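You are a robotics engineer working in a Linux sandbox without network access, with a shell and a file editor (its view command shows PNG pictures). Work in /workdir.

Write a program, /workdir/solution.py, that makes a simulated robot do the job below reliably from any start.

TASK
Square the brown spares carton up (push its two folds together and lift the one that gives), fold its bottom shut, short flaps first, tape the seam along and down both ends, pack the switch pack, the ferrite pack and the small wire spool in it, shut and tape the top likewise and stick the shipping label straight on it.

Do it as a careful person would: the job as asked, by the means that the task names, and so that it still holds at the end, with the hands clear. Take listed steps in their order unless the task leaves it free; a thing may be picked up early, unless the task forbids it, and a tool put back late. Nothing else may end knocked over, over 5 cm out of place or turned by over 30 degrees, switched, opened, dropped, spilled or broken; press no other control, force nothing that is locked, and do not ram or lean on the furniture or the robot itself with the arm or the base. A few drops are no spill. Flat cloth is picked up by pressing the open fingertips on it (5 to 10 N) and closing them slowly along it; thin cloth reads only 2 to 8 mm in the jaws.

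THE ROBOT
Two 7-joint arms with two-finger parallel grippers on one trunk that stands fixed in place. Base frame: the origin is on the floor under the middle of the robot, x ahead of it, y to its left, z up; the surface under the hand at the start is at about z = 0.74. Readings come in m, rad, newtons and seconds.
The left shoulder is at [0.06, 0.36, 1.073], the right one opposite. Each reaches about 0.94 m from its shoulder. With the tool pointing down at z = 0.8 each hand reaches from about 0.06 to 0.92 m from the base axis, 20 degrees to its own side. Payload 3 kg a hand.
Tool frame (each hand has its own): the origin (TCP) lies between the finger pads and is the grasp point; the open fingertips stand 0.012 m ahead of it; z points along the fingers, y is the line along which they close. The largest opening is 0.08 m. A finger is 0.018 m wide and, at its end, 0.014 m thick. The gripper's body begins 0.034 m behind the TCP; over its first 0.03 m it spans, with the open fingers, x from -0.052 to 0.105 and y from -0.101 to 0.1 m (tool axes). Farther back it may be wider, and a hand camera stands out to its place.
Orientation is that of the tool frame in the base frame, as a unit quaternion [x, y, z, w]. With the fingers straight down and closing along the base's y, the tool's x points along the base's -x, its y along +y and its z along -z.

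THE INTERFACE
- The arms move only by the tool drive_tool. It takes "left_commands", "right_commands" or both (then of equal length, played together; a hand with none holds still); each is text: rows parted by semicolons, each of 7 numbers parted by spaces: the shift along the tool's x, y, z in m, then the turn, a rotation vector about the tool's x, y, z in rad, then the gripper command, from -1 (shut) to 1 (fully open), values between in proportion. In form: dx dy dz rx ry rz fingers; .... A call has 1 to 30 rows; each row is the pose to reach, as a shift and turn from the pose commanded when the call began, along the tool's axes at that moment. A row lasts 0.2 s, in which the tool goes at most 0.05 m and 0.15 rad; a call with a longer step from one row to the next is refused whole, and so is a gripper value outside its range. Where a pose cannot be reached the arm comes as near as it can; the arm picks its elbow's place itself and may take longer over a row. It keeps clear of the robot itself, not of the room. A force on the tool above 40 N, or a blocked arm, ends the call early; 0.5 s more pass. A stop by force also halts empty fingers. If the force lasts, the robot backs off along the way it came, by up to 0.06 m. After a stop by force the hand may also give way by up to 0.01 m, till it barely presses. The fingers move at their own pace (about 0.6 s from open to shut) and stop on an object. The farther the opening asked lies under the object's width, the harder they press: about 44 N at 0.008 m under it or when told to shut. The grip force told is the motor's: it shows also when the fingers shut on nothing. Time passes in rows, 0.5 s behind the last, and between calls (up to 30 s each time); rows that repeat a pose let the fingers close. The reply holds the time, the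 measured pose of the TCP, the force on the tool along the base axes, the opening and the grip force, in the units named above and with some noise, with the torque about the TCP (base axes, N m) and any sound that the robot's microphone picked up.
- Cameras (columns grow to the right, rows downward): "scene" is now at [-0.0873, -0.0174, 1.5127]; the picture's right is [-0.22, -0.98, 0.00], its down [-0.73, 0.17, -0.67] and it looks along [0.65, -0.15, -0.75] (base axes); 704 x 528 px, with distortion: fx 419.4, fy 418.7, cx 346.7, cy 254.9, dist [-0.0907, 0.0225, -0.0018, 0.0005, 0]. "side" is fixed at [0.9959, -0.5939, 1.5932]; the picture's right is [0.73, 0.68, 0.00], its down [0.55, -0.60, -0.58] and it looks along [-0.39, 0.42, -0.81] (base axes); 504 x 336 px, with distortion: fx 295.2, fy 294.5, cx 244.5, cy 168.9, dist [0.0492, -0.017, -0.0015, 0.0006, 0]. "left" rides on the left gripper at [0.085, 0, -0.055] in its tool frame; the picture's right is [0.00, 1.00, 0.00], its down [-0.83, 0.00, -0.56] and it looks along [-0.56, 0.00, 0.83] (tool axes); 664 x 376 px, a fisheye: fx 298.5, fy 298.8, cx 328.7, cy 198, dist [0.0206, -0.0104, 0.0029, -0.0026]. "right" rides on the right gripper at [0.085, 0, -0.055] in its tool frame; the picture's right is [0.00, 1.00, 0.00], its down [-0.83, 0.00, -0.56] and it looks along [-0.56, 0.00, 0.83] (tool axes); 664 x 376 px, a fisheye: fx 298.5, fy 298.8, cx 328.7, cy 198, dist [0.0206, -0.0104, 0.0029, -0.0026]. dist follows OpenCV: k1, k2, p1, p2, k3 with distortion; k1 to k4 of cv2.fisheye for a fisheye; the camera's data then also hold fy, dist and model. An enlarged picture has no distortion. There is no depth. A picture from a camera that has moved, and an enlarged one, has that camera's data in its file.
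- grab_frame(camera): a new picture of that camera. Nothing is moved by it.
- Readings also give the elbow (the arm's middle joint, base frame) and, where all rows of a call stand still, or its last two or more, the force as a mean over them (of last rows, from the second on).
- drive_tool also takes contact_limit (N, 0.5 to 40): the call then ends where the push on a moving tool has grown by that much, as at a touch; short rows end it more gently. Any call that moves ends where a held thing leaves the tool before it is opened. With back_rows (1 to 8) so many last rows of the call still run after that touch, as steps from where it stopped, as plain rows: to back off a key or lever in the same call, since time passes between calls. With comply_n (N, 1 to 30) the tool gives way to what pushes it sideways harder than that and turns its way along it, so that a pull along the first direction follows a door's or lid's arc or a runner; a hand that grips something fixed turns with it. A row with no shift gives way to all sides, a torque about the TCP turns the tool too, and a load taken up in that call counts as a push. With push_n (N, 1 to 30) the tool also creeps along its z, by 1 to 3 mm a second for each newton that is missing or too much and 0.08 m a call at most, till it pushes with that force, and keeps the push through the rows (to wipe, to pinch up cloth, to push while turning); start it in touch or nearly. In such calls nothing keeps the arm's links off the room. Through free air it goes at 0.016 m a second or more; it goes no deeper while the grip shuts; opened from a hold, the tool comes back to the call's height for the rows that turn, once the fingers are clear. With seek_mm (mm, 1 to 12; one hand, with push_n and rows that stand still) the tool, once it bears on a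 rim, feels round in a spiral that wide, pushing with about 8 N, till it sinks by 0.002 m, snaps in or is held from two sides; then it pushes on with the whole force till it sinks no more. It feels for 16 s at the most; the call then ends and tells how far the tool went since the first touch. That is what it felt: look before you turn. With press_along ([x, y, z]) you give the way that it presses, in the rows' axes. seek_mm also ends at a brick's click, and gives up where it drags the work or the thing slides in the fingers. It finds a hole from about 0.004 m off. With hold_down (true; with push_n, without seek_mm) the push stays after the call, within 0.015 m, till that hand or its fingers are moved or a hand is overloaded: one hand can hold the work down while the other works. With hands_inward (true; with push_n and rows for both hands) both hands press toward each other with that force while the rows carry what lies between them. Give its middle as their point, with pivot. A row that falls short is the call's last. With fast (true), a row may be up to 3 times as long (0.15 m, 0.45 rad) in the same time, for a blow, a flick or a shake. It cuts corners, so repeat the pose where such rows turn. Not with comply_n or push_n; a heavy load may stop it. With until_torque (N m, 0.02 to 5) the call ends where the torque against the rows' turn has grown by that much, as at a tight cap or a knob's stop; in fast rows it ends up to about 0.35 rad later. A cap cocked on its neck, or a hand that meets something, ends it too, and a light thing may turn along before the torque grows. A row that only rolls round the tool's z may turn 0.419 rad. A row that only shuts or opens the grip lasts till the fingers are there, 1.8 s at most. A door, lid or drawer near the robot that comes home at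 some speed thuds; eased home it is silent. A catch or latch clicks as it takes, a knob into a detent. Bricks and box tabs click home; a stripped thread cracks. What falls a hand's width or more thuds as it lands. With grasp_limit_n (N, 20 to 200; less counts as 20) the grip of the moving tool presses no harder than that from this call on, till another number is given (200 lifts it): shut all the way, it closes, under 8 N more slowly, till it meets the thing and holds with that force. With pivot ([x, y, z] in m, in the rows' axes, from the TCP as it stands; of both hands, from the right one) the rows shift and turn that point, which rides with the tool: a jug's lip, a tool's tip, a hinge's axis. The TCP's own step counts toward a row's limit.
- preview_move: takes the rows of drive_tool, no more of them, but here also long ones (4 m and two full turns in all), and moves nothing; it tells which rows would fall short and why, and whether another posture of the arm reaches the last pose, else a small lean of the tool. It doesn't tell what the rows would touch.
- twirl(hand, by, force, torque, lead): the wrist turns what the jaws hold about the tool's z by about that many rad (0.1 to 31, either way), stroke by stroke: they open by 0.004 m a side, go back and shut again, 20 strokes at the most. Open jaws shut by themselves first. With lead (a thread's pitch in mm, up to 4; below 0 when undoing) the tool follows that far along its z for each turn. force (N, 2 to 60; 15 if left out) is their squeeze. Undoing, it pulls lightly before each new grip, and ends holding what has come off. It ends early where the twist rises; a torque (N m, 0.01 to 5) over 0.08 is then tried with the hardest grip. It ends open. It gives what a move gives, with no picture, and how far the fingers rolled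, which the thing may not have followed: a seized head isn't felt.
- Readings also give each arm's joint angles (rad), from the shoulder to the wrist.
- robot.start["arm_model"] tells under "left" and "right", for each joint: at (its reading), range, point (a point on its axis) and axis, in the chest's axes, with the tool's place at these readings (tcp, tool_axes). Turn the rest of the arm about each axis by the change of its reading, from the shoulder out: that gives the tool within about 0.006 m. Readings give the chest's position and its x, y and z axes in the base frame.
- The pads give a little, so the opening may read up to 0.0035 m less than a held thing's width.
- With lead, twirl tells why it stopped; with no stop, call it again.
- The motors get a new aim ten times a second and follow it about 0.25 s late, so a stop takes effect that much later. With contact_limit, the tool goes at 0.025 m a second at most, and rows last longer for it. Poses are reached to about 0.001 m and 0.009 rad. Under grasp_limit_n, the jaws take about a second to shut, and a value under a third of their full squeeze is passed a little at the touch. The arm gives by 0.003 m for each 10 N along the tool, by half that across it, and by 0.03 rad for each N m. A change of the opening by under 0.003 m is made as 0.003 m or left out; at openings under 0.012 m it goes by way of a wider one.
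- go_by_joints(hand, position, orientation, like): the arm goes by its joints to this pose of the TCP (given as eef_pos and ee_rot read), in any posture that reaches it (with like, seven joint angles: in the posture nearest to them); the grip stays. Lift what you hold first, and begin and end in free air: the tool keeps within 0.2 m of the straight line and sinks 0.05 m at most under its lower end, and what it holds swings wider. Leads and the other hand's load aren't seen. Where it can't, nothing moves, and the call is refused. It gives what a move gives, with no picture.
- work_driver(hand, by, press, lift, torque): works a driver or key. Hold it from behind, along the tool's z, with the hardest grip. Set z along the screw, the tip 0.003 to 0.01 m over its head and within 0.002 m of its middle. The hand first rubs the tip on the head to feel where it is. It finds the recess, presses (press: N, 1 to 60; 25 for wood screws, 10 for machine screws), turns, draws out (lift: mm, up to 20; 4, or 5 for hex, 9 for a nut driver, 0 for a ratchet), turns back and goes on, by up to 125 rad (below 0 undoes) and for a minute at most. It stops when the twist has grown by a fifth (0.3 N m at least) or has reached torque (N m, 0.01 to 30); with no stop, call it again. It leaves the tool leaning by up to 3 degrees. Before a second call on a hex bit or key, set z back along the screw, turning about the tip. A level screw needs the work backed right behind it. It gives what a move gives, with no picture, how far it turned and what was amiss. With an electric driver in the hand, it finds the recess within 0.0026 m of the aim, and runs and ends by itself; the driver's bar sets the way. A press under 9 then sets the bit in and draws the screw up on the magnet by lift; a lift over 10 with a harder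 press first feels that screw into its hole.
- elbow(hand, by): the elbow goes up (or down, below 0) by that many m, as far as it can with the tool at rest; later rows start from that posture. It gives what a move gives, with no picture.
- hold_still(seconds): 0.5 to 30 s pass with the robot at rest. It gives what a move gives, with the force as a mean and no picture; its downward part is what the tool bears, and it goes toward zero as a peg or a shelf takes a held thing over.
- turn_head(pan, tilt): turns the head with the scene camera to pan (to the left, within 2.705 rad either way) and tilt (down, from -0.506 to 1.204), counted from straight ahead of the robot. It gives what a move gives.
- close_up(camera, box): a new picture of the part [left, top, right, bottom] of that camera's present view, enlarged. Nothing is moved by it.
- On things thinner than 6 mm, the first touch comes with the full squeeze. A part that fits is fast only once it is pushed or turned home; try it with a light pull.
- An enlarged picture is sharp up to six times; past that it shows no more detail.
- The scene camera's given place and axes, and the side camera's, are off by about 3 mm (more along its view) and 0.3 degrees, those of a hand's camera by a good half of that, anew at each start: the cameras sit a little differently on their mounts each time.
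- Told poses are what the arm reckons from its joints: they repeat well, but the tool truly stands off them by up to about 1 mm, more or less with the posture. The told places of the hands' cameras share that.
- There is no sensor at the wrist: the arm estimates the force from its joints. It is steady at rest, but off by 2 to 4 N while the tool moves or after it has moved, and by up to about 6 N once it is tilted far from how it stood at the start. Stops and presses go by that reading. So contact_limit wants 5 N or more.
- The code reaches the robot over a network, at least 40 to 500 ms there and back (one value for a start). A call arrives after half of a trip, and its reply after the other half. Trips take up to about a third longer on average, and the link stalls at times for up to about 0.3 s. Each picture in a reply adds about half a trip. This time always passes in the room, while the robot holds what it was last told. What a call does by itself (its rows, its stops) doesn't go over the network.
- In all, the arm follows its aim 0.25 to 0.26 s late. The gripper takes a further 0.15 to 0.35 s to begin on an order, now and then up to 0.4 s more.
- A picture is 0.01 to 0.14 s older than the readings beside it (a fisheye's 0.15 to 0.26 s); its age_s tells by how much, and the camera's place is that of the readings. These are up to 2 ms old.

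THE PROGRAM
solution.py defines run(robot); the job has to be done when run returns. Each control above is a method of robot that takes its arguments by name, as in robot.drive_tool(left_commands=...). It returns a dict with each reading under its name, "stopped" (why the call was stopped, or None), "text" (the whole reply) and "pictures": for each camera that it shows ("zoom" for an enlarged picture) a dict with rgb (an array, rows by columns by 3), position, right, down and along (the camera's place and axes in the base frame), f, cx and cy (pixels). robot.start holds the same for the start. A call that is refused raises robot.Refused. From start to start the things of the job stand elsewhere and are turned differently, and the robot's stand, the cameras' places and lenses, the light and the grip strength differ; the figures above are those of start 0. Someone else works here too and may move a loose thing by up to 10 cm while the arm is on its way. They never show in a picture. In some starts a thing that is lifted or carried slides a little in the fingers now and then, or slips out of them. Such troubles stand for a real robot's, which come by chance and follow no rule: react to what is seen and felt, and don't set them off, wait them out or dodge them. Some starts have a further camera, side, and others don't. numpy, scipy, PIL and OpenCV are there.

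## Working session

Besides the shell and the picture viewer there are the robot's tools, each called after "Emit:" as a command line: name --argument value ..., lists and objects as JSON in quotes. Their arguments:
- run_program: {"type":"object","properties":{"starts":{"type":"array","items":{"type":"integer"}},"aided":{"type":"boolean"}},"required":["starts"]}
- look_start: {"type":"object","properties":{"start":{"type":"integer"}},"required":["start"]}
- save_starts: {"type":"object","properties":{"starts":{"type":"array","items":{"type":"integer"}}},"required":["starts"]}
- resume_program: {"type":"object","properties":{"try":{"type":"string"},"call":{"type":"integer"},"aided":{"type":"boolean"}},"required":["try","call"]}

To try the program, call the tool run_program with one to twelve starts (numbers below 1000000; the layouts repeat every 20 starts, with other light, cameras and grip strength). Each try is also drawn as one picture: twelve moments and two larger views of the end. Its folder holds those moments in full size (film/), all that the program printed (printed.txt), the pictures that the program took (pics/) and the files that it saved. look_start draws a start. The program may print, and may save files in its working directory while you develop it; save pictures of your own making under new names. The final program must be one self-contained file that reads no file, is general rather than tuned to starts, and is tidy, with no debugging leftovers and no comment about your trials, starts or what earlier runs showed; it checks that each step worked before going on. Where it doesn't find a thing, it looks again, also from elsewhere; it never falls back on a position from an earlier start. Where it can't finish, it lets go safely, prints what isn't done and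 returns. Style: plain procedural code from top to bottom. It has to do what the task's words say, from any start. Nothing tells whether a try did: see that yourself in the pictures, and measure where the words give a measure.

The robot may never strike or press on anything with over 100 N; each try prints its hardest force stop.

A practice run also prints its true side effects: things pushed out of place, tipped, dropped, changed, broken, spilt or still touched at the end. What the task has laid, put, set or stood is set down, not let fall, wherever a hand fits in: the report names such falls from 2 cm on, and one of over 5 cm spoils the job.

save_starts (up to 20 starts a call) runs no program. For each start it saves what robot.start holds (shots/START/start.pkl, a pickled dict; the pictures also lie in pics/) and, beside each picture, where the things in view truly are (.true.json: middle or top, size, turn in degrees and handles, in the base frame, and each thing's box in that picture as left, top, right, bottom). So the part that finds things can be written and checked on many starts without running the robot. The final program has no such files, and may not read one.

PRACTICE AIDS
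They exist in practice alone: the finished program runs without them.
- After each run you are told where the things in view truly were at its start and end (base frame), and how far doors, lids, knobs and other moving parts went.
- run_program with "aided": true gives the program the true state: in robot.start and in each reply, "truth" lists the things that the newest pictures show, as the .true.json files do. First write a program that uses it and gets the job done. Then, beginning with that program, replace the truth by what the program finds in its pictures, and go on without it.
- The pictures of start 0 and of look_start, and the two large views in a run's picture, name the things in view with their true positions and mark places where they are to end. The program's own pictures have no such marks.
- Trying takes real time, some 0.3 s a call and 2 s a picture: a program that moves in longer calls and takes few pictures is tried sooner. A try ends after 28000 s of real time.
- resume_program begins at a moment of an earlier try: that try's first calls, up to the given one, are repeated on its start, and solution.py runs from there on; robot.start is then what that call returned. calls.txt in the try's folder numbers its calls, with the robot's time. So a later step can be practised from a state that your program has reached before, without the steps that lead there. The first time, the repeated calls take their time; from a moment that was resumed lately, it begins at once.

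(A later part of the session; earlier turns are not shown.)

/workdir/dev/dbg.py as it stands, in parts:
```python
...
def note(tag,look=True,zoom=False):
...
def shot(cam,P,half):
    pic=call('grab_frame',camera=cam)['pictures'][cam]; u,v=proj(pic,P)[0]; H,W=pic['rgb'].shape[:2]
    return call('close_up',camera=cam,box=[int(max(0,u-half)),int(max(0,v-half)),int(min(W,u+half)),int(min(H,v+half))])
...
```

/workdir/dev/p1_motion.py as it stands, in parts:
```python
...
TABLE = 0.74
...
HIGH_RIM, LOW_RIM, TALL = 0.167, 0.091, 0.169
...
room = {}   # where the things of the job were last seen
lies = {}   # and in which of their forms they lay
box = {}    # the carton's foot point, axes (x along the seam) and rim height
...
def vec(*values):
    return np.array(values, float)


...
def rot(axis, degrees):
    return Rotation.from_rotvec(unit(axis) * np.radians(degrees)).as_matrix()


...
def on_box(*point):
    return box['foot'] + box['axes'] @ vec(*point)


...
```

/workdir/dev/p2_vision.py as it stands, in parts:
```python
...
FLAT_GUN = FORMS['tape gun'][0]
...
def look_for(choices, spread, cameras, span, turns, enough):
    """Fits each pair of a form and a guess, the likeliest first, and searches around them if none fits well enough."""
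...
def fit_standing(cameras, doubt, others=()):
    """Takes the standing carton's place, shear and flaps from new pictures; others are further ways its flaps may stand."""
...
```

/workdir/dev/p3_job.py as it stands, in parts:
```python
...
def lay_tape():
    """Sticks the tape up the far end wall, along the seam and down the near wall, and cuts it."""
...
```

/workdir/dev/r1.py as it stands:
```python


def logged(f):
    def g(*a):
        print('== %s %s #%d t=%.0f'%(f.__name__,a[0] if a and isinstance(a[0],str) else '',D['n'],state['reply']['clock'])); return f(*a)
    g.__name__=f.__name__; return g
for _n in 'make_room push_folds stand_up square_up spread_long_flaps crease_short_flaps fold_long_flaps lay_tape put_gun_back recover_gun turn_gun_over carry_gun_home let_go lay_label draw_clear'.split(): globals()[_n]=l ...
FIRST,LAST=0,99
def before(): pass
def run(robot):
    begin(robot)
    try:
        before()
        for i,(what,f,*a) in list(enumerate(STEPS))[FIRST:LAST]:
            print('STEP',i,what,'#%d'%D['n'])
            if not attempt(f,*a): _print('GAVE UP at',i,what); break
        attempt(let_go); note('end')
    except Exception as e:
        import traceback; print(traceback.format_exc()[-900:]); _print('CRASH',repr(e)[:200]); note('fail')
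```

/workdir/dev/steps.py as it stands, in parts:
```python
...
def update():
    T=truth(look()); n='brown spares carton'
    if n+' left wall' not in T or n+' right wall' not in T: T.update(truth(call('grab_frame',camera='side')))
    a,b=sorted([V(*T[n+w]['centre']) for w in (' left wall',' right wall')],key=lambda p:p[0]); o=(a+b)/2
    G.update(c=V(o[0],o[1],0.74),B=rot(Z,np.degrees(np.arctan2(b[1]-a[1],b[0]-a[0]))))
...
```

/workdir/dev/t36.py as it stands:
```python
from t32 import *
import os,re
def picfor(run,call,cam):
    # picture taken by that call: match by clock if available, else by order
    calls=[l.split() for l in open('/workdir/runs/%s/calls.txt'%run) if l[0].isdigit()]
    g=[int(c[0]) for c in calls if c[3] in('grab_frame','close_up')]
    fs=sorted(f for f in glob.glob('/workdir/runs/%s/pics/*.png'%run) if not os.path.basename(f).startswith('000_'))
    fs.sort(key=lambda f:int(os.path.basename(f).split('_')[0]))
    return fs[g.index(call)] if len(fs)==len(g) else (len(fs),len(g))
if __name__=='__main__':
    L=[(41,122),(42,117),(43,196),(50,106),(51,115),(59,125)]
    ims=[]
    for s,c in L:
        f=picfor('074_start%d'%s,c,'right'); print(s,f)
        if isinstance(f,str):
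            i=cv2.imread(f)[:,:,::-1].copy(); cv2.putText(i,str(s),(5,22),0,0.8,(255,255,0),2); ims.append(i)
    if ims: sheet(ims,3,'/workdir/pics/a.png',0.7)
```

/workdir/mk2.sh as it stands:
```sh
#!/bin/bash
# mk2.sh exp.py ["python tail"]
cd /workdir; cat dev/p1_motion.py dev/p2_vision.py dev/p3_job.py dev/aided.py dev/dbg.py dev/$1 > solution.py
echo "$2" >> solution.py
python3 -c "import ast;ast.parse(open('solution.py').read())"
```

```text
truly, at the end (base frame, m): brown spares carton middle [0.599, -0.272, 0.787], turned -170.0 degrees; switch pack middle [0.634, -0.189, 0.764], turned 10.0 degrees; brown spares carton inside top [0.585, -0.197, 0.748], turned -170.0 degrees; ferrite pack middle [0.53, -0.208, 0.763], turned -170.0 degrees; small wire spool middle [0.635, -0.187, 0.797], turned 36.0 degrees; shipping label middle [0.577, -0.165, 0.835], turned -79.0 degrees
truly, parts that move: brown spares carton left wall turns from 90 (shut) to 0 (open) degrees: 2 at the start, 2 to 135 on the way, 87.5 at the end; brown spares carton left top flap turns from 90 (shut) to 0 (open) degrees: 0 at the start, -2.1 to 93.1 on the way, 89.9 at the end; brown spares carton front top flap turns from 90 (shut) to 0 (open) degrees: 0 at the start, -104.9 to 90.3 on the way, 90.2 at the end; brown spares carton left bottom flap turns from 90 (shut) to 0 (open) degrees: 0 at the start, 0 to 90.2 on the way, 89.7 at the end; brown spares carton back wall turns from 90 (shut) to 0 (open) degrees: 178 at the start, 45 to 178 on the way, 92.5 at the end; brown spares carton front bottom flap turns from 90 (shut) to 0 (open) degrees: 0 at the start, -103.5 to 90.3 on the way, 90 at the end; brown spares carton back top flap turns from 90 (shut) to 0 (open) degrees: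 0 at the start, -104.7 to 90.3 on the way, 90.2 at the end; brown spares carton back bottom flap turns from 90 (shut) to 0 (open) degrees: 0 at the start, -103.5 to 90.3 on the way, 90 at the end
Trouble: the small wire spool is not in the jaws.
Trouble: the label does not show on the carton.

start 146: the program ran to its end; ended at 791 s after 391 calls; force stops 0; side effects: none; picture: runs/089_start146/film.png
truly, at the start (base frame, m): brown spares carton middle [0.616, -0.208, 0.742], turned -78.0 degrees; switch pack middle [0.524, 0.015, 0.757], turned -35.0 degrees; brown spares carton inside top [0.578, -0.216, 0.818], turned -78.0 degrees; ferrite pack middle [0.645, 0.092, 0.756], turned 85.0 degrees; small wire spool middle [0.561, 0.18, 0.756], turned 86.0 degrees; shipping label middle [0.742, 0.15, 0.815], turned -90.0 degrees; brown spares carton left bottom flap middle [0.531, -0.19, 0.748], turned to 0.0 degrees (shut 90.0, open 0.0); brown spares carton front bottom flap middle [0.534, -0.225, 0.742], turned to 0.0 degrees (shut 90.0, open 0.0); brown spares carton left wall middle [0.609, -0.174, 0.748], turned to 2.0 degrees (shut 90.0, open 0.0); brown spares carton back bottom flap middle [0.565, -0.372, 0.751], turned to 0.0 degrees (shut 90.0, open 0.0); brown spares carton left top flap middle [0.687, -0.158, 0.748], turned to 0.0 degrees (shut 90.0, open 0.0); brown spares carton back wall middle [0.647, -0.355, 0.751], turned to 178.0 degrees (shut 90.0, open 0.0); brown spares carton front top flap middle [0.698, -0.191, 0.742], turned to 0.0 degrees (shut 90.0, open 0.0); label feeder middle [0.775, 0.15, 0.777], turned -90.0 degrees; brown spares carton back top flap middle [0.729, -0.338, 0.751], turned to 0.0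 degrees (shut 90.0, open 0.0)
truly, at the end (base frame, m): brown spares carton middle [0.605, -0.336, 0.787], turned -171.0 degrees; switch pack middle [0.641, -0.252, 0.764], turned 9.0 degrees; brown spares carton inside top [0.593, -0.26, 0.748], turned -171.0 degrees; ferrite pack middle [0.538, -0.262, 0.763], turned 11.0 degrees; small wire spool middle [0.64, -0.252, 0.797], turned -25.0 degrees; shipping label middle [0.581, -0.225, 0.835], turned -80.0 degrees
truly, parts that move: brown spares carton left bottom flap turns from 90 (shut) to 0 (open) degrees: 0 at the start, 0 to 90.5 on the way, 89.7 at the end; brown spares carton front bottom flap turns from 90 (shut) to 0 (open) degrees: 0 at the start, -103.6 to 90.3 on the way, 90 at the end; brown spares carton left wall turns from 90 (shut) to 0 (open) degrees: 2 at the start, 2 to 135 on the way, 87.5 at the end; brown spares carton back bottom flap turns from 90 (shut) to 0 (open) degrees: 0 at the start, -102 to 90.3 on the way, 90 at the end; brown spares carton left top flap turns from 90 (shut) to 0 (open) degrees: 0 at the start, -1.4 to 93.2 on the way, 89.9 at the end; brown spares carton back wall turns from 90 (shut) to 0 (open) degrees: 178 at the start, 45 to 178 on the way, 92.5 at the end; brown spares carton front top flap turns from 90 (shut) to 0 (open) degrees: 0 at the start, -105.1 to 90.3 on the way, 90.2 at the end; brown spares carton back top flap turns from 90 (shut) to 0 (open) degrees: 0 at the start, -104.2 to 90.3 on the way, 90.2 at the end

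start 147: the program ran to its end; ended at 969 s after 406 calls; force stops 0; side effects: none; picture: runs/089_start147/film.png
truly, at the start (base frame, m): brown spares carton middle [0.522, -0.044, 0.742], turned -83.0 degrees; switch pack middle [0.458, 0.153, 0.757], turned -65.0 degrees; brown spares carton inside top [0.483, -0.048, 0.818], turned -83.0 degrees; ferrite pack middle [0.569, 0.225, 0.756], turned -77.0 degrees; small wire spool middle [0.489, 0.333, 0.756], turned 83.0 degrees; shipping label middle [0.682, 0.27, 0.815], turned -68.0 degrees; brown spares carton back top flap middle [0.623, -0.183, 0.751], turned to 0.0 degrees (shut 90.0, open 0.0); brown spares carton back wall middle [0.54, -0.193, 0.751], turned to 178.0 degrees (shut 90.0, open 0.0); brown spares carton front top flap middle [0.606, -0.034, 0.742], turned to 0.0 degrees (shut 90.0, open 0.0); brown spares carton left top flap middle [0.598, 0.0, 0.748], turned to 0.0 degrees (shut 90.0, open 0.0); brown spares carton back bottom flap middle [0.456, -0.202, 0.751], turned to 0.0 degrees (shut 90.0, open 0.0); brown spares carton left wall middle [0.518, -0.009, 0.748], turned to 2.0 degrees (shut 90.0, open 0.0); label feeder middle [0.712, 0.283, 0.777], turned -68.0 degrees; red tape gun middle [0.579, -0.38, 0.769], turned -2.0 degrees; brown spares carton front bottom flap middle [0.439, -0.054, 0.742], turned to 0.0 degrees (shut 90.0, open 0.0); brown spares carton left bottom flap middle [0.439, -0.018, 0.748], turned to 0.0 degrees (shut 90.0, open 0.0)
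truly, at the end (base frame, m): brown spares carton middle [0.575, -0.173, 0.787], turned -153.0 degrees; switch pack middle [0.582, -0.086, 0.764], turned 26.0 degrees; brown spares carton inside top [0.54, -0.105, 0.748], turned -153.0 degrees; ferrite pack middle [0.491, -0.124, 0.763], turned -153.0 degrees; small wire spool middle [0.582, -0.084, 0.797], turned -129.0 degrees; shipping label middle [0.517, -0.074, 0.835], turned -64.0 degrees
truly, parts that move: brown spares carton back top flap turns from 90 (shut) to 0 (open) degrees: 0 at the start, -103.6 to 90.3 on the way, 90.2 at the end; brown spares carton back wall turns from 90 (shut) to 0 (open) degrees: 178 at the start, 45 to 178 on the way, 92.5 at the end; brown spares carton front top flap turns from 90 (shut) to 0 (open) degrees: 0 at the start, -106.3 to 90.3 on the way, 90.2 at the end; brown spares carton left top flap turns from 90 (shut) to 0 (open) degrees: 0 at the start, -2.2 to 93.5 on the way, 89.8 at the end; brown spares carton back bottom flap turns from 90 (shut) to 0 (open) degrees: 0 at the start, -101.8 to 90.3 on the way, 90 at the end; brown spares carton left wall turns from 90 (shut) to 0 (open) degrees: 2 at the start, 2 to 135 on the way, 87.5 at the end; brown spares carton front bottom flap turns from 90 (shut) to 0 (open) degrees: 0 at the start, -103.4 to 90.3 on the way, 90 at the end; brown spares carton left bottom flap turns from 90 (shut) to 0 (open) degrees: 0 at the start, 0 to 90.1 on the way, 89.7 at the end

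start 150: the program ran to its end; ended at 1335 s after 553 calls; force stops 0; side effects: none; picture: runs/089_start150/film.png
truly, at the start (base frame, m): brown spares carton middle [0.666, -0.152, 0.742], turned -95.0 degrees; switch pack middle [0.546, 0.003, 0.757], turned 57.0 degrees; brown spares carton inside top [0.627, -0.149, 0.818], turned -95.0 degrees; ferrite pack middle [0.648, 0.058, 0.756], turned -79.0 degrees; small wire spool middle [0.649, 0.177, 0.756], turned 84.0 degrees; shipping label middle [0.776, 0.142, 0.815], turned -114.0 degrees; brown spares carton back bottom flap middle [0.569, -0.294, 0.751], turned to 0.0 degrees (shut 90.0, open 0.0); brown spares carton back wall middle [0.653, -0.301, 0.751], turned to 178.0 degrees (shut 90.0, open 0.0); brown spares carton right bottom flap middle [0.57, -0.329, 0.744], turned to -0.0 degrees (shut 90.0, open 0.0); brown spares carton front bottom flap middle [0.583, -0.144, 0.742], turned to 0.0 degrees (shut 90.0, open 0.0); brown spares carton right wall middle [0.649, -0.337, 0.744], turned to 2.0 degrees (shut 90.0, open 0.0); brown spares carton left bottom flap middle [0.59, -0.11, 0.748], turned to 0.0 degrees (shut 90.0, open 0.0); brown spares carton left wall middle [0.67, -0.117, 0.748], turned to 2.0 degrees (shut 90.0, open 0.0); brown spares carton back top flap middle [0.736, -0.309, 0.751], turned to 0.0 degrees (shut 90.0, open 0.0); brown spares carton right top flap middle [0.729, -0.344, 0.744], turned to -0.0 degrees (shut 90.0, open 0.0); brown spares carton front top flap middle [0.75, -0.16, 0.742], turned to 0.0 degrees (shut 90.0, open 0.0)
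truly, at the end (base frame, m): brown spares carton middle [0.548, -0.289, 0.787], turned 171.0 degrees; switch pack middle [0.602, -0.225, 0.764], turned -10.0 degrees; brown spares carton inside top [0.559, -0.213, 0.748], turned 171.0 degrees; ferrite pack middle [0.501, -0.201, 0.763], turned 172.0 degrees; small wire spool middle [0.602, -0.223, 0.797], turned 14.0 degrees; shipping label middle [0.776, 0.142, 0.815], turned -114.0 degrees
truly, parts that move: brown spares carton back bottom flap turns from 90 (shut) to 0 (open) degrees: 0 at the start, -102.3 to 90.3 on the way, 90 at the end; brown spares carton back wall turns from 90 (shut) to 0 (open) degrees: 178 at the start, 45 to 178 on the way, 92.3 at the end; brown spares carton right bottom flap turns from 90 (shut) to 0 (open) degrees: -0 at the start, -0 to 90 on the way, 89.7 at the end; brown spares carton front bottom flap turns from 90 (shut) to 0 (open) degrees: 0 at the start, -103.3 to 90.3 on the way, 90 at the end; brown spares carton right wall turns from 90 (shut) to 0 (open) degrees: 2 at the start, 2 to 135 on the way, 87.7 at the end; brown spares carton left bottom flap turns from 90 (shut) to 0 (open) degrees: 0 at the start, 0 to 90 on the way, 89.7 at the end; brown spares carton left wall turns from 90 (shut) to 0 (open) degrees: 2 at the start, 2 to 135 on the way, 87.7 at the end; brown spares carton back top flap turns from 90 (shut) to 0 (open) degrees: 0 at the start, -104.9 to 90.3 on the way, 90.3 at the end
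Trouble: the tape has a gap.
Trouble: a move ended early (out of reach).
Trouble: a move ended early (out of reach).
Trouble: the tape gun does not lie as it lay.
Trouble: a move ended early (out of reach).
Not done: shutting and taping the top; sticking the label on.

start 153: the program ran to its end; ended at 831 s after 412 calls; force stops 0; side effects: none; picture: runs/089_start153/film.png
truly, at the start (base frame, m): brown spares carton middle [0.628, -0.036, 0.742], turned -95.0 degrees; switch pack middle [0.533, 0.183, 0.757], turned -74.0 degrees; brown spares carton inside top [0.589, -0.033, 0.818], turned -95.0 degrees; ferrite pack middle [0.643, 0.171, 0.756], turned 21.0 degrees; small wire spool middle [0.529, 0.293, 0.756], turned 83.0 degrees; shipping label middle [0.741, 0.252, 0.815], turned -84.0 degrees; brown spares carton back wall middle [0.615, -0.186, 0.751], turned to 178.0 degrees (shut 90.0, open 0.0); brown spares carton back top flap middle [0.699, -0.193, 0.751], turned to 0.0 degrees (shut 90.0, open 0.0); brown spares carton front top flap middle [0.712, -0.044, 0.742], turned to 0.0 degrees (shut 90.0, open 0.0); brown spares carton back bottom flap middle [0.532, -0.178, 0.751], turned to 0.0 degrees (shut 90.0, open 0.0); brown spares carton left top flap middle [0.711, -0.008, 0.748], turned to 0.0 degrees (shut 90.0, open 0.0); brown spares carton left wall middle [0.632, -0.001, 0.748], turned to 2.0 degrees (shut 90.0, open 0.0); brown spares carton right bottom flap middle [0.532, -0.214, 0.744], turned to -0.0 degrees (shut 90.0, open 0.0); brown spares carton front bottom flap middle [0.545, -0.029, 0.742], turned to 0.0 degrees (shut 90.0, open 0.0); brown spares carton left bottom flap middle [0.552,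 0.006, 0.748], turned to 0.0 degrees (shut 90.0, open 0.0); red tape gun middle [0.633, -0.456, 0.769], turned -6.0 degrees
truly, at the end (base frame, m): brown spares carton middle [0.608, -0.174, 0.787], turned -162.0 degrees; switch pack middle [0.633, -0.087, 0.764], turned 18.0 degrees; brown spares carton inside top [0.584, -0.101, 0.748], turned -162.0 degrees; ferrite pack middle [0.536, -0.117, 0.763], turned 18.0 degrees; small wire spool middle [0.633, -0.086, 0.797], turned -140.0 degrees; shipping label middle [0.569, -0.065, 0.835], turned -72.0 degrees
truly, parts that move: brown spares carton back wall turns from 90 (shut) to 0 (open) degrees: 178 at the start, 45 to 178 on the way, 91.6 at the end; brown spares carton back top flap turns from 90 (shut) to 0 (open) degrees: 0 at the start, -103.8 to 90.3 on the way, 90.2 at the end; brown spares carton front top flap turns from 90 (shut) to 0 (open) degrees: 0 at the start, -106.1 to 90.3 on the way, 90.1 at the end; brown spares carton back bottom flap turns from 90 (shut) to 0 (open) degrees: 0 at the start, -102.3 to 90.3 on the way, 90 at the end; brown spares carton left top flap turns from 90 (shut) to 0 (open) degrees: 0 at the start, -2 to 92.9 on the way, 89.9 at the end; brown spares carton left wall turns from 90 (shut) to 0 (open) degrees: 2 at the start, 2 to 135 on the way, 88.4 at the end; brown spares carton right bottom flap turns from 90 (shut) to 0 (open) degrees: -0 at the start, -0 to 90 on the way, 89.7 at the end; brown spares carton front bottom flap turns from 90 (shut) to 0 (open) degrees: 0 at the start, -103.9 to 90.3 on the way, 90 at the end
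Trouble: a move ended early (stopped in row 3 (left hand): the held thing left the tool; the commanded pose is now the measured one).

start 155: the program ran to its end; ended at 852 s after 395 calls; force stops 0; side effects: none; picture: runs/089_start155/film.png
truly, at the start (base frame, m): brown spares carton middle [0.619, -0.082, 0.742], turned -97.0 degrees; switch pack middle [0.512, 0.146, 0.757], turned -112.0 degrees; brown spares carton inside top [0.58, -0.077, 0.818], turned -97.0 degrees; ferrite pack middle [0.606, 0.154, 0.756], turned -89.0 degrees; small wire spool middle [0.538, 0.303, 0.756], turned 113.0 degrees; shipping label middle [0.7, 0.285, 0.815], turned -88.0 degrees; brown spares carton back top flap middle [0.684, -0.241, 0.751], turned to 0.0 degrees (shut 90.0, open 0.0); brown spares carton back wall middle [0.601, -0.231, 0.751], turned to 178.0 degrees (shut 90.0, open 0.0); brown spares carton front top flap middle [0.702, -0.092, 0.742], turned to 0.0 degrees (shut 90.0, open 0.0); brown spares carton left top flap middle [0.703, -0.057, 0.748], turned to 0.0 degrees (shut 90.0, open 0.0); brown spares carton left wall middle [0.623, -0.047, 0.748], turned to 2.0 degrees (shut 90.0, open 0.0); brown spares carton back bottom flap middle [0.518, -0.221, 0.751], turned to 0.0 degrees (shut 90.0, open 0.0); brown spares carton front bottom flap middle [0.536, -0.072, 0.742], turned to 0.0 degrees (shut 90.0, open 0.0); brown spares carton left bottom flap middle [0.544, -0.037, 0.748], turned to 0.0 degrees (shut 90.0, open 0.0); brown spares carton right bottom flap middle [0.517, -0.256, 0.744], turned to -0.0 degrees (shut 90.0, open 0.0); label feeder middle [0.733, 0.286, 0.777], turned -88.0 degrees
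truly, at the end (base frame, m): brown spares carton middle [0.615, -0.233, 0.787], turned -166.0 degrees; switch pack middle [0.649, -0.148, 0.764], turned 14.0 degrees; brown spares carton inside top [0.596, -0.159, 0.748], turned -166.0 degrees; ferrite pack middle [0.545, -0.173, 0.763], turned -166.0 degrees; small wire spool middle [0.65, -0.147, 0.797], turned -113.0 degrees; shipping label middle [0.587, -0.125, 0.835], turned -76.0 degrees
truly, parts that move: brown spares carton back top flap turns from 90 (shut) to 0 (open) degrees: 0 at the start, -105 to 90.3 on the way, 90.2 at the end; brown spares carton back wall turns from 90 (shut) to 0 (open) degrees: 178 at the start, 45 to 178 on the way, 91.8 at the end; brown spares carton front top flap turns from 90 (shut) to 0 (open) degrees: 0 at the start, -106 to 90.3 on the way, 90.2 at the end; brown spares carton left top flap turns from 90 (shut) to 0 (open) degrees: 0 at the start, -1.8 to 91.5 on the way, 89.9 at the end; brown spares carton left wall turns from 90 (shut) to 0 (open) degrees: 2 at the start, 2 to 135 on the way, 88.2 at the end; brown spares carton back bottom flap turns from 90 (shut) to 0 (open) degrees: 0 at the start, -102.6 to 90.3 on the way, 90 at the end; brown spares carton front bottom flap turns from 90 (shut) to 0 (open) degrees: 0 at the start, -103.3 to 90.3 on the way, 90 at the end; brown spares carton left bottom flap turns from 90 (shut) to 0 (open) degrees: 0 at the start, 0 to 90 on the way, 89.7 at the end

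start 158: the program ran to its end; ended at 984 s after 431 calls; force stops 0; side effects: none; picture: runs/089_start158/film.png
truly, at the start (base frame, m): brown spares carton middle [0.586, -0.244, 0.742], turned -105.0 degrees; switch pack middle [0.503, 0.005, 0.757], turned 58.0 degrees; brown spares carton inside top [0.548, -0.234, 0.818], turned -105.0 degrees; ferrite pack middle [0.626, 0.012, 0.756], turned 49.0 degrees; small wire spool middle [0.578, 0.107, 0.756], turned 95.0 degrees; shipping label middle [0.742, 0.1, 0.815], turned -90.0 degrees; brown spares carton back wall middle [0.548, -0.389, 0.751], turned to 178.0 degrees (shut 90.0, open 0.0); brown spares carton right wall middle [0.539, -0.423, 0.744], turned to 2.0 degrees (shut 90.0, open 0.0); brown spares carton back top flap middle [0.629, -0.411, 0.751], turned to 0.0 degrees (shut 90.0, open 0.0); brown spares carton back bottom flap middle [0.467, -0.368, 0.751], turned to 0.0 degrees (shut 90.0, open 0.0); brown spares carton right top flap middle [0.616, -0.444, 0.744], turned to -0.0 degrees (shut 90.0, open 0.0); label feeder middle [0.775, 0.1, 0.777], turned -90.0 degrees; brown spares carton right bottom flap middle [0.462, -0.403, 0.744], turned to -0.0 degrees (shut 90.0, open 0.0); brown spares carton front top flap middle [0.667, -0.266, 0.742], turned to 0.0 degrees (shut 90.0, open 0.0); brown spares carton left wall middle [0.595, -0.21, 0.748], turned to 2.0 degrees (shut 90.0, open 0.0); brown spares carton front bottom flap middle [0.505, -0.223, 0.742], turned to 0.0 degrees (shut 90.0, open 0.0)
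truly, at the end (base frame, m): brown spares carton middle [0.572, -0.349, 0.787], turned -160.0 degrees; switch pack middle [0.592, -0.262, 0.764], turned 20.0 degrees; brown spares carton inside top [0.545, -0.277, 0.748], turned -160.0 degrees; ferrite pack middle [0.496, -0.297, 0.763], turned 20.0 degrees; small wire spool middle [0.592, -0.262, 0.797], turned -5.0 degrees; shipping label middle [0.527, -0.242, 0.835], turned -70.0 degrees; brown spares carton right top flap middle [0.473, -0.301, 0.829], turned to 89.8 degrees (shut 90.0, open 0.0)
truly, parts that move: brown spares carton back wall turns from 90 (shut) to 0 (open) degrees: 178 at the start, 45 to 178 on the way, 92.5 at the end; brown spares carton right wall turns from 90 (shut) to 0 (open) degrees: 2 at the start, 2 to 135 on the way, 87.5 at the end; brown spares carton back top flap turns from 90 (shut) to 0 (open) degrees: 0 at the start, -103.8 to 90.3 on the way, 90.2 at the end; brown spares carton back bottom flap turns from 90 (shut) to 0 (open) degrees: 0 at the start, -101.6 to 90.3 on the way, 90 at the end; brown spares carton right top flap turns from 90 (shut) to 0 (open) degrees: -0 at the start, -0 to 91 on the way, 89.8 at the end; brown spares carton right bottom flap turns from 90 (shut) to 0 (open) degrees: -0 at the start, -0 to 90 on the way, 89.7 at the end; brown spares carton front top flap turns from 90 (shut) to 0 (open) degrees: 0 at the start, -106.5 to 90.3 on the way, 90.2 at the end; brown spares carton left wall turns from 90 (shut) to 0 (open) degrees: 2 at the start, 2 to 135 on the way, 87.5 at the end
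Trouble: a move ended early (stopped in row 4 (left hand): the held thing left the tool; the commanded pose is now the measured one).

start 159: the program ran to its end; ended at 832 s after 412 calls; force stops 0; side effects: none; picture: runs/089_start159/film.png
truly, at the start (base frame, m): brown spares carton middle [0.477, -0.218, 0.742], turned -94.0 degrees; switch pack middle [0.37, 0.073, 0.757], turned 57.0 degrees; brown spares carton inside top [0.437, -0.216, 0.818], turned -94.0 degrees; ferrite pack middle [0.481, 0.042, 0.756], turned -93.0 degrees; small wire spool middle [0.435, 0.227, 0.756], turned 84.0 degrees; shipping label middle [0.571, 0.181, 0.815], turned -84.0 degrees; label feeder middle [0.603, 0.184, 0.777], turned -84.0 degrees; brown spares carton back top flap middle [0.551, -0.373, 0.751], turned to 0.0 degrees (shut 90.0, open 0.0); brown spares carton front top flap middle [0.56, -0.224, 0.742], turned to 0.0 degrees (shut 90.0, open 0.0); brown spares carton left top flap middle [0.559, -0.188, 0.748], turned to 0.0 degrees (shut 90.0, open 0.0); brown spares carton back wall middle [0.467, -0.368, 0.751], turned to 178.0 degrees (shut 90.0, open 0.0); brown spares carton right wall middle [0.465, -0.403, 0.744], turned to 2.0 degrees (shut 90.0, open 0.0); brown spares carton left wall middle [0.479, -0.183, 0.748], turned to 2.0 degrees (shut 90.0, open 0.0); carton leaflet middle [0.835, -0.138, 0.873], turned -94.0 degrees; brown spares carton back bottom flap middle [0.384, -0.363, 0.751], turned to 0.0 degrees (shut 90.0, open 0.0); brown spares carton right bottom flap middle [0.385, -0.398, 0.744], turned to -0.0 degrees (shut 90.0, open 0.0)
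truly, at the end (base frame, m): brown spares carton middle [0.552, -0.328, 0.787], turned -153.0 degrees; switch pack middle [0.562, -0.237, 0.764], turned -153.0 degrees; brown spares carton inside top [0.517, -0.26, 0.748], turned -153.0 degrees; ferrite pack middle [0.471, -0.284, 0.763], turned -153.0 degrees; small wire spool middle [0.563, -0.237, 0.797], turned 171.0 degrees; shipping label middle [0.496, -0.228, 0.835], turned -63.0 degrees; red tape gun middle [0.504, -0.572, 0.769], turned -3.0 degrees; brown spares carton right top flap middle [0.448, -0.294, 0.829], turned to 89.9 degrees (shut 90.0, open 0.0)
truly, parts that move: brown spares carton back top flap turns from 90 (shut) to 0 (open) degrees: 0 at the start, -102.6 to 90.3 on the way, 90.2 at the end; brown spares carton front top flap turns from 90 (shut) to 0 (open) degrees: 0 at the start, -106.6 to 90.3 on the way, 90.2 at the end; brown spares carton left top flap turns from 90 (shut) to 0 (open) degrees: 0 at the start, -2 to 93.3 on the way, 89.9 at the end; brown spares carton back wall turns from 90 (shut) to 0 (open) degrees: 178 at the start, 45 to 178 on the way, 92.5 at the end; brown spares carton right wall turns from 90 (shut) to 0 (open) degrees: 2 at the start, 2 to 135 on the way, 87.5 at the end; brown spares carton left wall turns from 90 (shut) to 0 (open) degrees: 2 at the start, 2 to 135 on the way, 87.5 at the end; brown spares carton back bottom flap turns from 90 (shut) to 0 (open) degrees: 0 at the start, -102.1 to 90.3 on the way, 90 at the end; brown spares carton right bottom flap turns from 90 (shut) to 0 (open) degrees: -0 at the start, -0 to 90.4 on the way, 89.7 at the end

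start 148: the program ran to its end; ended at 904 s after 423 calls; force stops 1, the hardest at 40 N; side effects: none; picture: runs/089_start148/film.png
truly, at the start (base frame, m): brown spares carton middle [0.452, -0.062, 0.742], turned -71.0 degrees; switch pack middle [0.337, 0.142, 0.757], turned -177.0 degrees; brown spares carton inside top [0.415, -0.075, 0.818], turned -71.0 degrees; ferrite pack middle [0.47, 0.241, 0.756], turned -9.0 degrees; small wire spool middle [0.416, 0.338, 0.756], turned 71.0 degrees; shipping label middle [0.593, 0.262, 0.815], turned -102.0 degrees; brown spares carton back top flap middle [0.58, -0.176, 0.751], turned to 0.0 degrees (shut 90.0, open 0.0); brown spares carton back wall middle [0.501, -0.204, 0.751], turned to 178.0 degrees (shut 90.0, open 0.0); brown spares carton right wall middle [0.513, -0.237, 0.744], turned to 2.0 degrees (shut 90.0, open 0.0); carton leaflet middle [0.838, -0.016, 0.873], turned -89.0 degrees; brown spares carton front top flap middle [0.531, -0.035, 0.742], turned to 0.0 degrees (shut 90.0, open 0.0); brown spares carton right bottom flap middle [0.437, -0.263, 0.744], turned to -0.0 degrees (shut 90.0, open 0.0); brown spares carton back bottom flap middle [0.422, -0.231, 0.751], turned to 0.0 degrees (shut 90.0, open 0.0); label feeder middle [0.625, 0.255, 0.777], turned -102.0 degrees; brown spares carton left top flap middle [0.516, -0.003, 0.748], turned to 0.0 degrees (shut 90.0, open 0.0); red tape gun middle [0.48, -0.425, 0.769], turned 17.0 degrees
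truly, at the end (base frame, m): brown spares carton middle [0.518, -0.187, 0.787], turned -151.0 degrees; switch pack middle [0.527, -0.096, 0.764], turned -152.0 degrees; brown spares carton inside top [0.482, -0.12, 0.748], turned -151.0 degrees; ferrite pack middle [0.432, -0.147, 0.763], turned -152.0 degrees; small wire spool middle [0.526, -0.095, 0.797], turned -156.0 degrees; shipping label middle [0.46, -0.089, 0.835], turned -62.0 degrees; red tape gun middle [0.481, -0.428, 0.769], turned 18.0 degrees
truly, parts that move: brown spares carton back top flap turns from 90 (shut) to 0 (open) degrees: 0 at the start, -105.1 to 90.3 on the way, 90.2 at the end; brown spares carton back wall turns from 90 (shut) to 0 (open) degrees: 178 at the start, 45 to 178 on the way, 92.5 at the end; brown spares carton right wall turns from 90 (shut) to 0 (open) degrees: 2 at the start, 2 to 135 on the way, 87.5 at the end; brown spares carton front top flap turns from 90 (shut) to 0 (open) degrees: 0 at the start, -104.6 to 90.3 on the way, 90.2 at the end; brown spares carton right bottom flap turns from 90 (shut) to 0 (open) degrees: -0 at the start, -0.1 to 90 on the way, 89.7 at the end; brown spares carton back bottom flap turns from 90 (shut) to 0 (open) degrees: 0 at the start, -103.7 to 90.3 on the way, 90 at the end; brown spares carton left top flap turns from 90 (shut) to 0 (open) degrees: 0 at the start, -1.8 to 90.9 on the way, 89.9 at the end; brown spares carton left wall turns from 90 (shut) to 0 (open) degrees: 2 at the start, 2 to 135 on the way, 87.5 at the end
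Trouble: a move ended early (stopped in row 17 (left hand): the force on the tool passed its limit at 40 N (the readings are from after the stop); the commanded pose is now the measured one).
```

```bash
cd /workdir; ls runs/089_start150 runs/089_start150/pics | head -20; head -c 1200 runs/089_start150/calls.txt; echo; grep -n -E "hold_still|grab_frame" runs/089_start150/calls.txt | tail -75 | cut -c1-60 | tr '\n' ';'
```

```text
runs/089_start150:
calls.txt
film
film.png
pics
printed.txt
solution.py

runs/089_start150/pics:
000_left.json
000_left.png
000_right.json
000_right.png
000_scene.json
000_scene.png
000_side.json
000_side.png
001_scene.json
001_scene.png
002_scene.json
1 0.2 s grab_frame
2 1.5 s grab_frame
3 6.6 s drive_tool
4 7.0 s grab_frame
5 7.6 s grab_frame
6 8.2 s grab_frame
7 11.2 s drive_tool
8 11.6 s grab_frame
9 12.2 s grab_frame
10 12.8 s grab_frame
11 14.7 s drive_tool
12 20.8 s drive_tool
13 23.1 s drive_tool
14 30.1 s drive_tool
15 34.4 s drive_tool
16 36.5 s drive_tool
17 38.8 s drive_tool
18 41.0 s drive_tool
19 41.4 s grab_frame
20 42.0 s grab_frame
21 42.6 s grab_frame
22 45.2 s drive_tool
23 47.5 s go_by_joints
24 50.4 s drive_tool
25 52.2 s drive_tool
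26 54.2 s drive_tool
27 56.3 s drive_tool
28 59.0 s drive_tool
29 65.0 s drive_tool
30 67.0 s drive_tool
31 68.7 s drive_tool
32 70.8 s drive_tool
33 72.9 s drive_tool
34 77.5 s drive_tool
35 77.9 s grab_frame
36 78.4 s grab_frame
37 79.0 s grab_frame
38 83.2 s drive_tool
39 85.9 s go_by_joints
40 90.1 s go_by_joints
41 94.0 s drive_tool
42 96.7 s drive_tool
43 98.6 s drive_tool
44 103.1 s drive_tool
45 106.2 s drive_tool
46 108.0 s drive_tool
47 109.9 s drive_tool
48 114.3 s drive_tool
49 114.6 s grab_frame
50 115.2 s grab_frame
51 115.8 s grab_frame
52 118.9 s drive_tool
53 121.0 s drive_tool
54 126.9 s drive_tool
55 130.0 s drive_tool
56 132.1 s drive_tool
57 132.5 s grab_fram
174:174 421.3 s grab_frame;180:180 434.4 s grab_frame;183:183 439.8 s grab_frame;184:184 440.5 s grab_frame;185:185 441.3 s grab_frame;189:189 451.7 s grab_frame;190:190 452.3 s grab_frame;192:192 454.6 s grab_frame;203:203 481.0 s grab_frame;204:204 481.5 s grab_frame;205:205 482.1 s grab_frame;206:206 483.0 s grab_frame;210:210 491.8 s grab_frame;211:211 492.4 s grab_frame;212:212 493.0 s grab_frame;214:214 495.4 s grab_frame;227:227 527.8 s grab_frame;228:228 528.4 s grab_frame;229:229 529.0 s grab_frame;230:230 529.7 s grab_frame;234:234 542.3 s grab_frame;235:235 543.0 s grab_frame;236:236 543.5 s grab_frame;238:238 545.8 s grab_frame;249:249 572.6 s grab_frame;250:250 573.2 s grab_frame;251:251 573.8 s grab_frame;260:260 598.8 s grab_frame;261:261 599.3 s grab_frame;262:262 599.9 s grab_frame;280:280 656.6 s grab_frame;281:281 657.1 s grab_frame;285:285 668.5 s grab_frame;287:287 671.1 s grab_frame;293:293 687.7 s grab_frame;346:346 790.6 s grab_frame;354:354 809.4 s grab_frame;358:358 818.1 s grab_frame;362:362 829.0 s grab_frame;363:363 831.1 s hold_still;373:373 854.9 s grab_frame;374:374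 855.5 s grab_frame;375:375 856.1 s grab_frame;390:390 903.5 s grab_frame;391:391 904.1 s grab_frame;395:395 916.5 s grab_frame;397:397 919.1 s grab_frame;403:403 936.4 s hold_still;411:411 955.0 s grab_frame;419:419 979.0 s grab_frame;420:420 979.5 s grab_frame;421:421 980.1 s grab_frame;436:436 1027.7 s grab_frame;437:437 1028.3 s grab_frame;441:441 1038.2 s grab_frame;443:443 1041.7 s grab_frame;449:449 1059.2 s grab_frame;453:453 1068.0 s hold_still;461:461 1084.1 s grab_frame;462:462 1086.5 s hold_still;472:472 1110.8 s grab_frame;473:473 1111.4 s grab_frame;474:474 1112.0 s grab_frame;479:479 1125.9 s grab_frame;488:488 1160.7 s grab_frame;490:490 1173.5 s grab_frame;491:491 1174.1 s grab_frame;492:492 1174.6 s grab_frame;507:507 1222.1 s grab_frame;508:508 1222.8 s grab_frame;512:512 1232.1 s grab_frame;514:514 1234.8 s grab_frame;520:520 1250.6 s grab_frame;539:539 1299.2 s hold_still;547:547 1317.1 s grab_frame;
```

View /workdir/runs/089_start150/film.png

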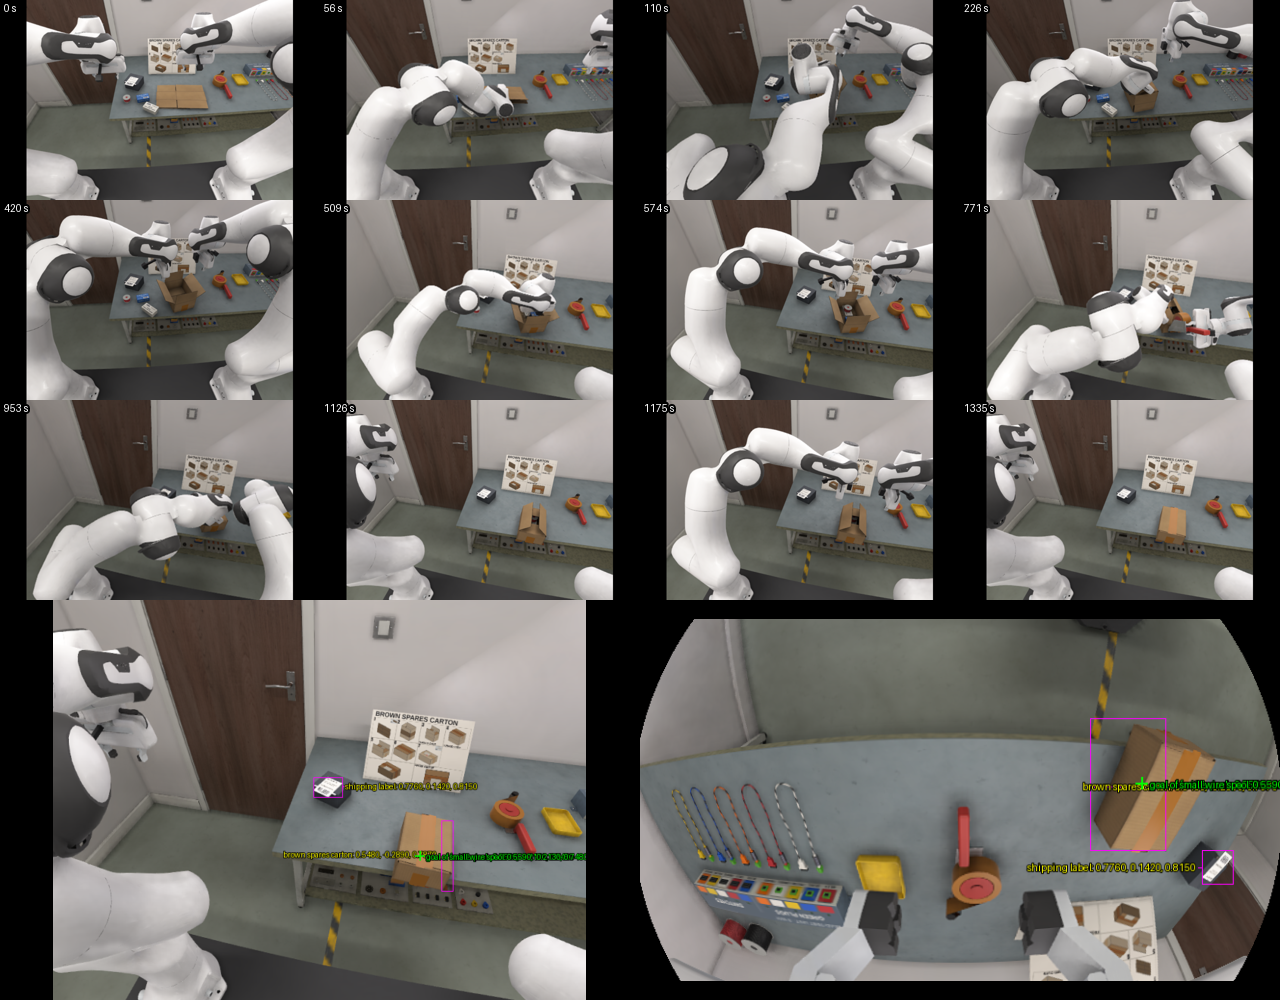

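```bash
cd /workdir; sed -n 286,362p runs/089_start150/calls.txt | awk '{printf "%s:%s%s ",$1,$2,($4=="drive_tool"?"":"("substr($4,1,5)")")}'; echo; ls runs/089_start150/film; cd dev; cat pv.py; python3 pv.py 3 0.62 089_150:261,280,281,293,346,358,362,373,374
```

```text
286:670.8 287:671.1(grab_) 288:673.4 289:676.0 290:677.9 291:680.0 292:687.3 293:687.7(grab_) 294:690.3 295:691.8 296:694.6 297:696.4 298:698.0 299:699.4 300:700.9 301:702.4 302:703.9 303:705.4 304:707.1 305:708.7 306:710.2 307:712.1 308:713.6 309:715.0 310:717.7 311:721.0 312:724.1 313:725.9 314:728.1 315:730.7 316:737.6 317:741.3 318:745.6 319:747.1 320:748.9 321:750.4 322:751.9 323:753.4 324:754.9 325:756.4 326:757.9 327:759.5 328:760.9 329:762.8 330:764.4 331:765.9 332:767.4 333:769.1 334:770.6 335:772.1 336:773.6 337:775.3 338:776.7 339:778.3 340:780.5 341:782.4 342:784.3 343:786.2 344:788.1 345:790.2 346:790.6(grab_) 347:793.5 348:795.9 349:800.3 350:803.5 351:805.5 352:807.2 353:809.0 354:809.4(grab_) 355:811.4 356:814.5 357:817.7 358:818.1(grab_) 359:820.8 360:825.0(go_by) 361:828.6 362:829.0(grab_) 
00_0s.png
01_56s.png
02_110s.png
03_226s.png
04_420s.png
05_509s.png
06_574s.png
07_771s.png
08_953s.png
09_1126s.png
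10_1175s.png
11_1335s.png
# pv.py cols scale run:call run:call ... -> /workdir/pics/a.png
import sys
from t36 import *
ims=[]
for a in sys.argv[3:]:
    r,c=a.split(':'); r=r if 'start' in r else r.replace('_','_start')
    for c in c.split(','):
        f=picfor(r,int(c),0); i=cv2.imread(f)[:,:,::-1].copy(); i=cv2.resize(i,None,fx=376/i.shape[0],fy=376/i.shape[0]); cv2.putText(i,'%s #%s'%(r[-2:],c),(5,22),0,0.7,(255,255,0),2); ims.append(i)
sheet(ims,int(sys.argv[1]),'/workdir/pics/a.png',float(sys.argv[2]))
```

View /workdir/pics/a.png

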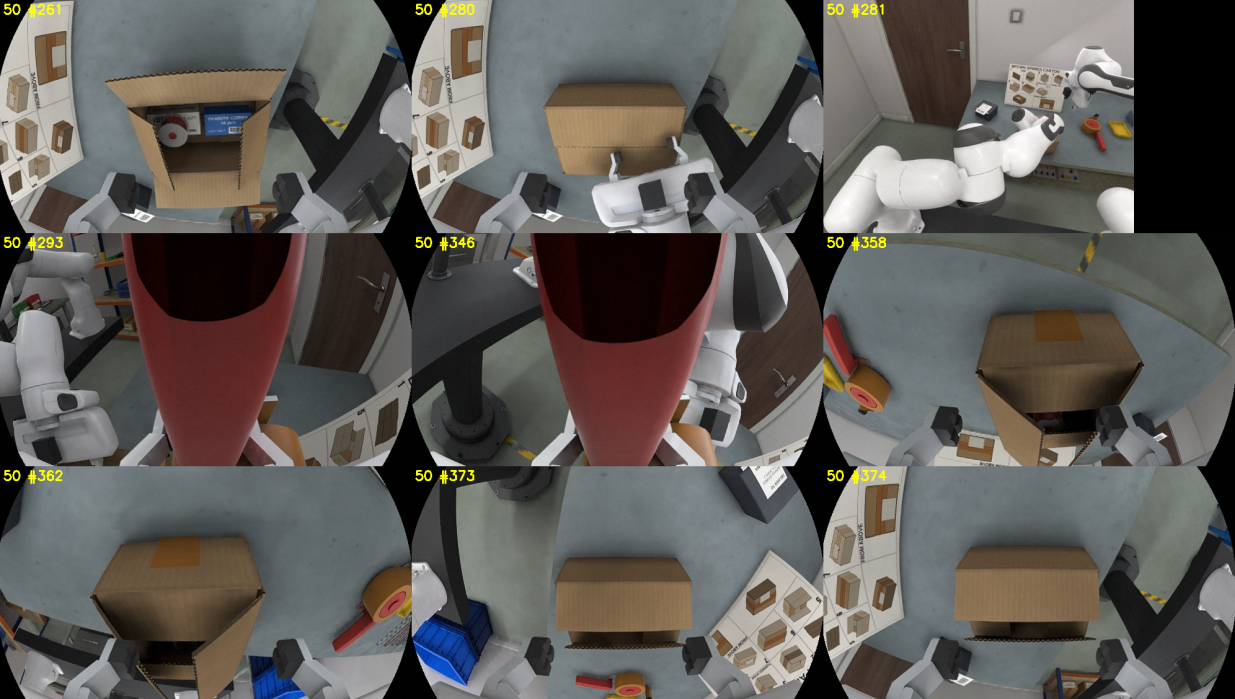

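```bash
cd /workdir; grep -E "see#.*(tape gun|standing)" runs/087_start110/log.txt | sed -n '1p;8,12p' | cut -c1-120; grep -h -E " roll -0.043" runs/088_*/log.txt runs/087_*/log.txt | grep rip | awk '{printf "%.1f:%.1f ", $4*1000,$5}'; echo; sed -n 278,281p runs/089_start150/calls.txt
cat > /tmp/tail.txt <<'EOF'
LAST=0
def before():
    box.update(foot=vec(0.62,-0.22,TABLE),axes=rot(Z,6),rim=LOW_RIM,top=LOW_RIM+0.01,flaps=[88]*4,shear=90,goods={})
    room.update(back=0.666+0.275,start=vec(0.666,-0.152,TABLE)); room['tape gun']=vec(0.76,-0.52,0,0); lies['tape gun']=FLAT_GUN
    fit_standing(('right','scene'),(3,2,2,4,4))
    values,match,form=look_for([(FLAT_GUN,room['tape gun'])],vec(0.02,0.02,10,8),['scene'],0.15,range(-48,49,8),0.88); room['tape gun']=values
    global roll_on_wall
    r=roll_on_wall
    def roll_on_wall(*a):
        x=r(*a); note('rolled'); note('rolled gun'); shot('side',on_box(0.1,0,0.08),50); raise RuntimeError('end')
    lay_tape()
EOF
./mk2.sh r1.py "$(cat /tmp/tail.txt)"
```

```text
  see#2 tape gun/0 s q0.83 (0.789 -0.566) -3 0  [t0:0.69]
  see#106 tape gun/0 r q0.93 (0.788 -0.573) -3 0 ERR 1.2 1.0 0.4 0.0 [t1:0.32 t2:0.18]
  see#153 tape gun/0 r q0.93 (0.785 -0.572) -2 0 ERR -1.8 0.6 0.3 0.0 [t1:0.49 t2:0.34]
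  see#159 standing/0 lrs q0.74 (0.631 -0.212) 5 88 90 90 89 89 ERR -0.8 -0.1 0.0 0.1 0.1 0.1 -1.0 -1.3 
  see#165 standing/0 lrs q0.83 (0.631 -0.211) 5 88 90 90 89 90 ERR -0.4 1.4 -0.0 0.3 0.1 0.1 -1.7 -0.5 
  see#183 standing/0 lrs q0.94 (0.631 -0.209) 3 93 0 -2 -1 1 ERR 1.1 1.7 -0.5 0.1 -0.8 -0.6 -2.3 -0.2 
-7.0:5.7 -8.5:6.7 -7.0:4.8 -7.0:4.9 -7.0:2.3 -7.0:3.0 -4.0:4.7 -5.5:4.1 -7.0:5.0 -8.5:6.1 -10.0:3.4 -8.5:4.4 -4.0:4.8 -5.5:3.9 -4.0:4.0 -4.0:5.2 -10.0:4.7 -10.0:4.8 -8.5:3.3 -8.5:3.5 -5.5:5.5 -5.5:5.0 -2.5:4.0 -4.0:4.4 -7.0:4.9 -7.0:5.7 -8.5:5.2 -10.0:5.2 -8.5:3.7 -10.0:4.4 -8.5:5.0 -8.5:6.3 -7.0:4.2 -7.0:5.2 -7.0:5.4 -5.5:4.5 -5.5:4.9 -5.5:5.2 -7.0:4.8 -5.5:5.0 -7.0:7.0 -7.0:4.7 -8.5:6.6 -1.0:3.5 -4.0:4.6 -4.0:2.2 -5.5:3.7 -5.5:5.2 
278 653.8 s drive_tool
279 656.2 s drive_tool
280 656.6 s grab_frame
281 657.1 s grab_frame
```

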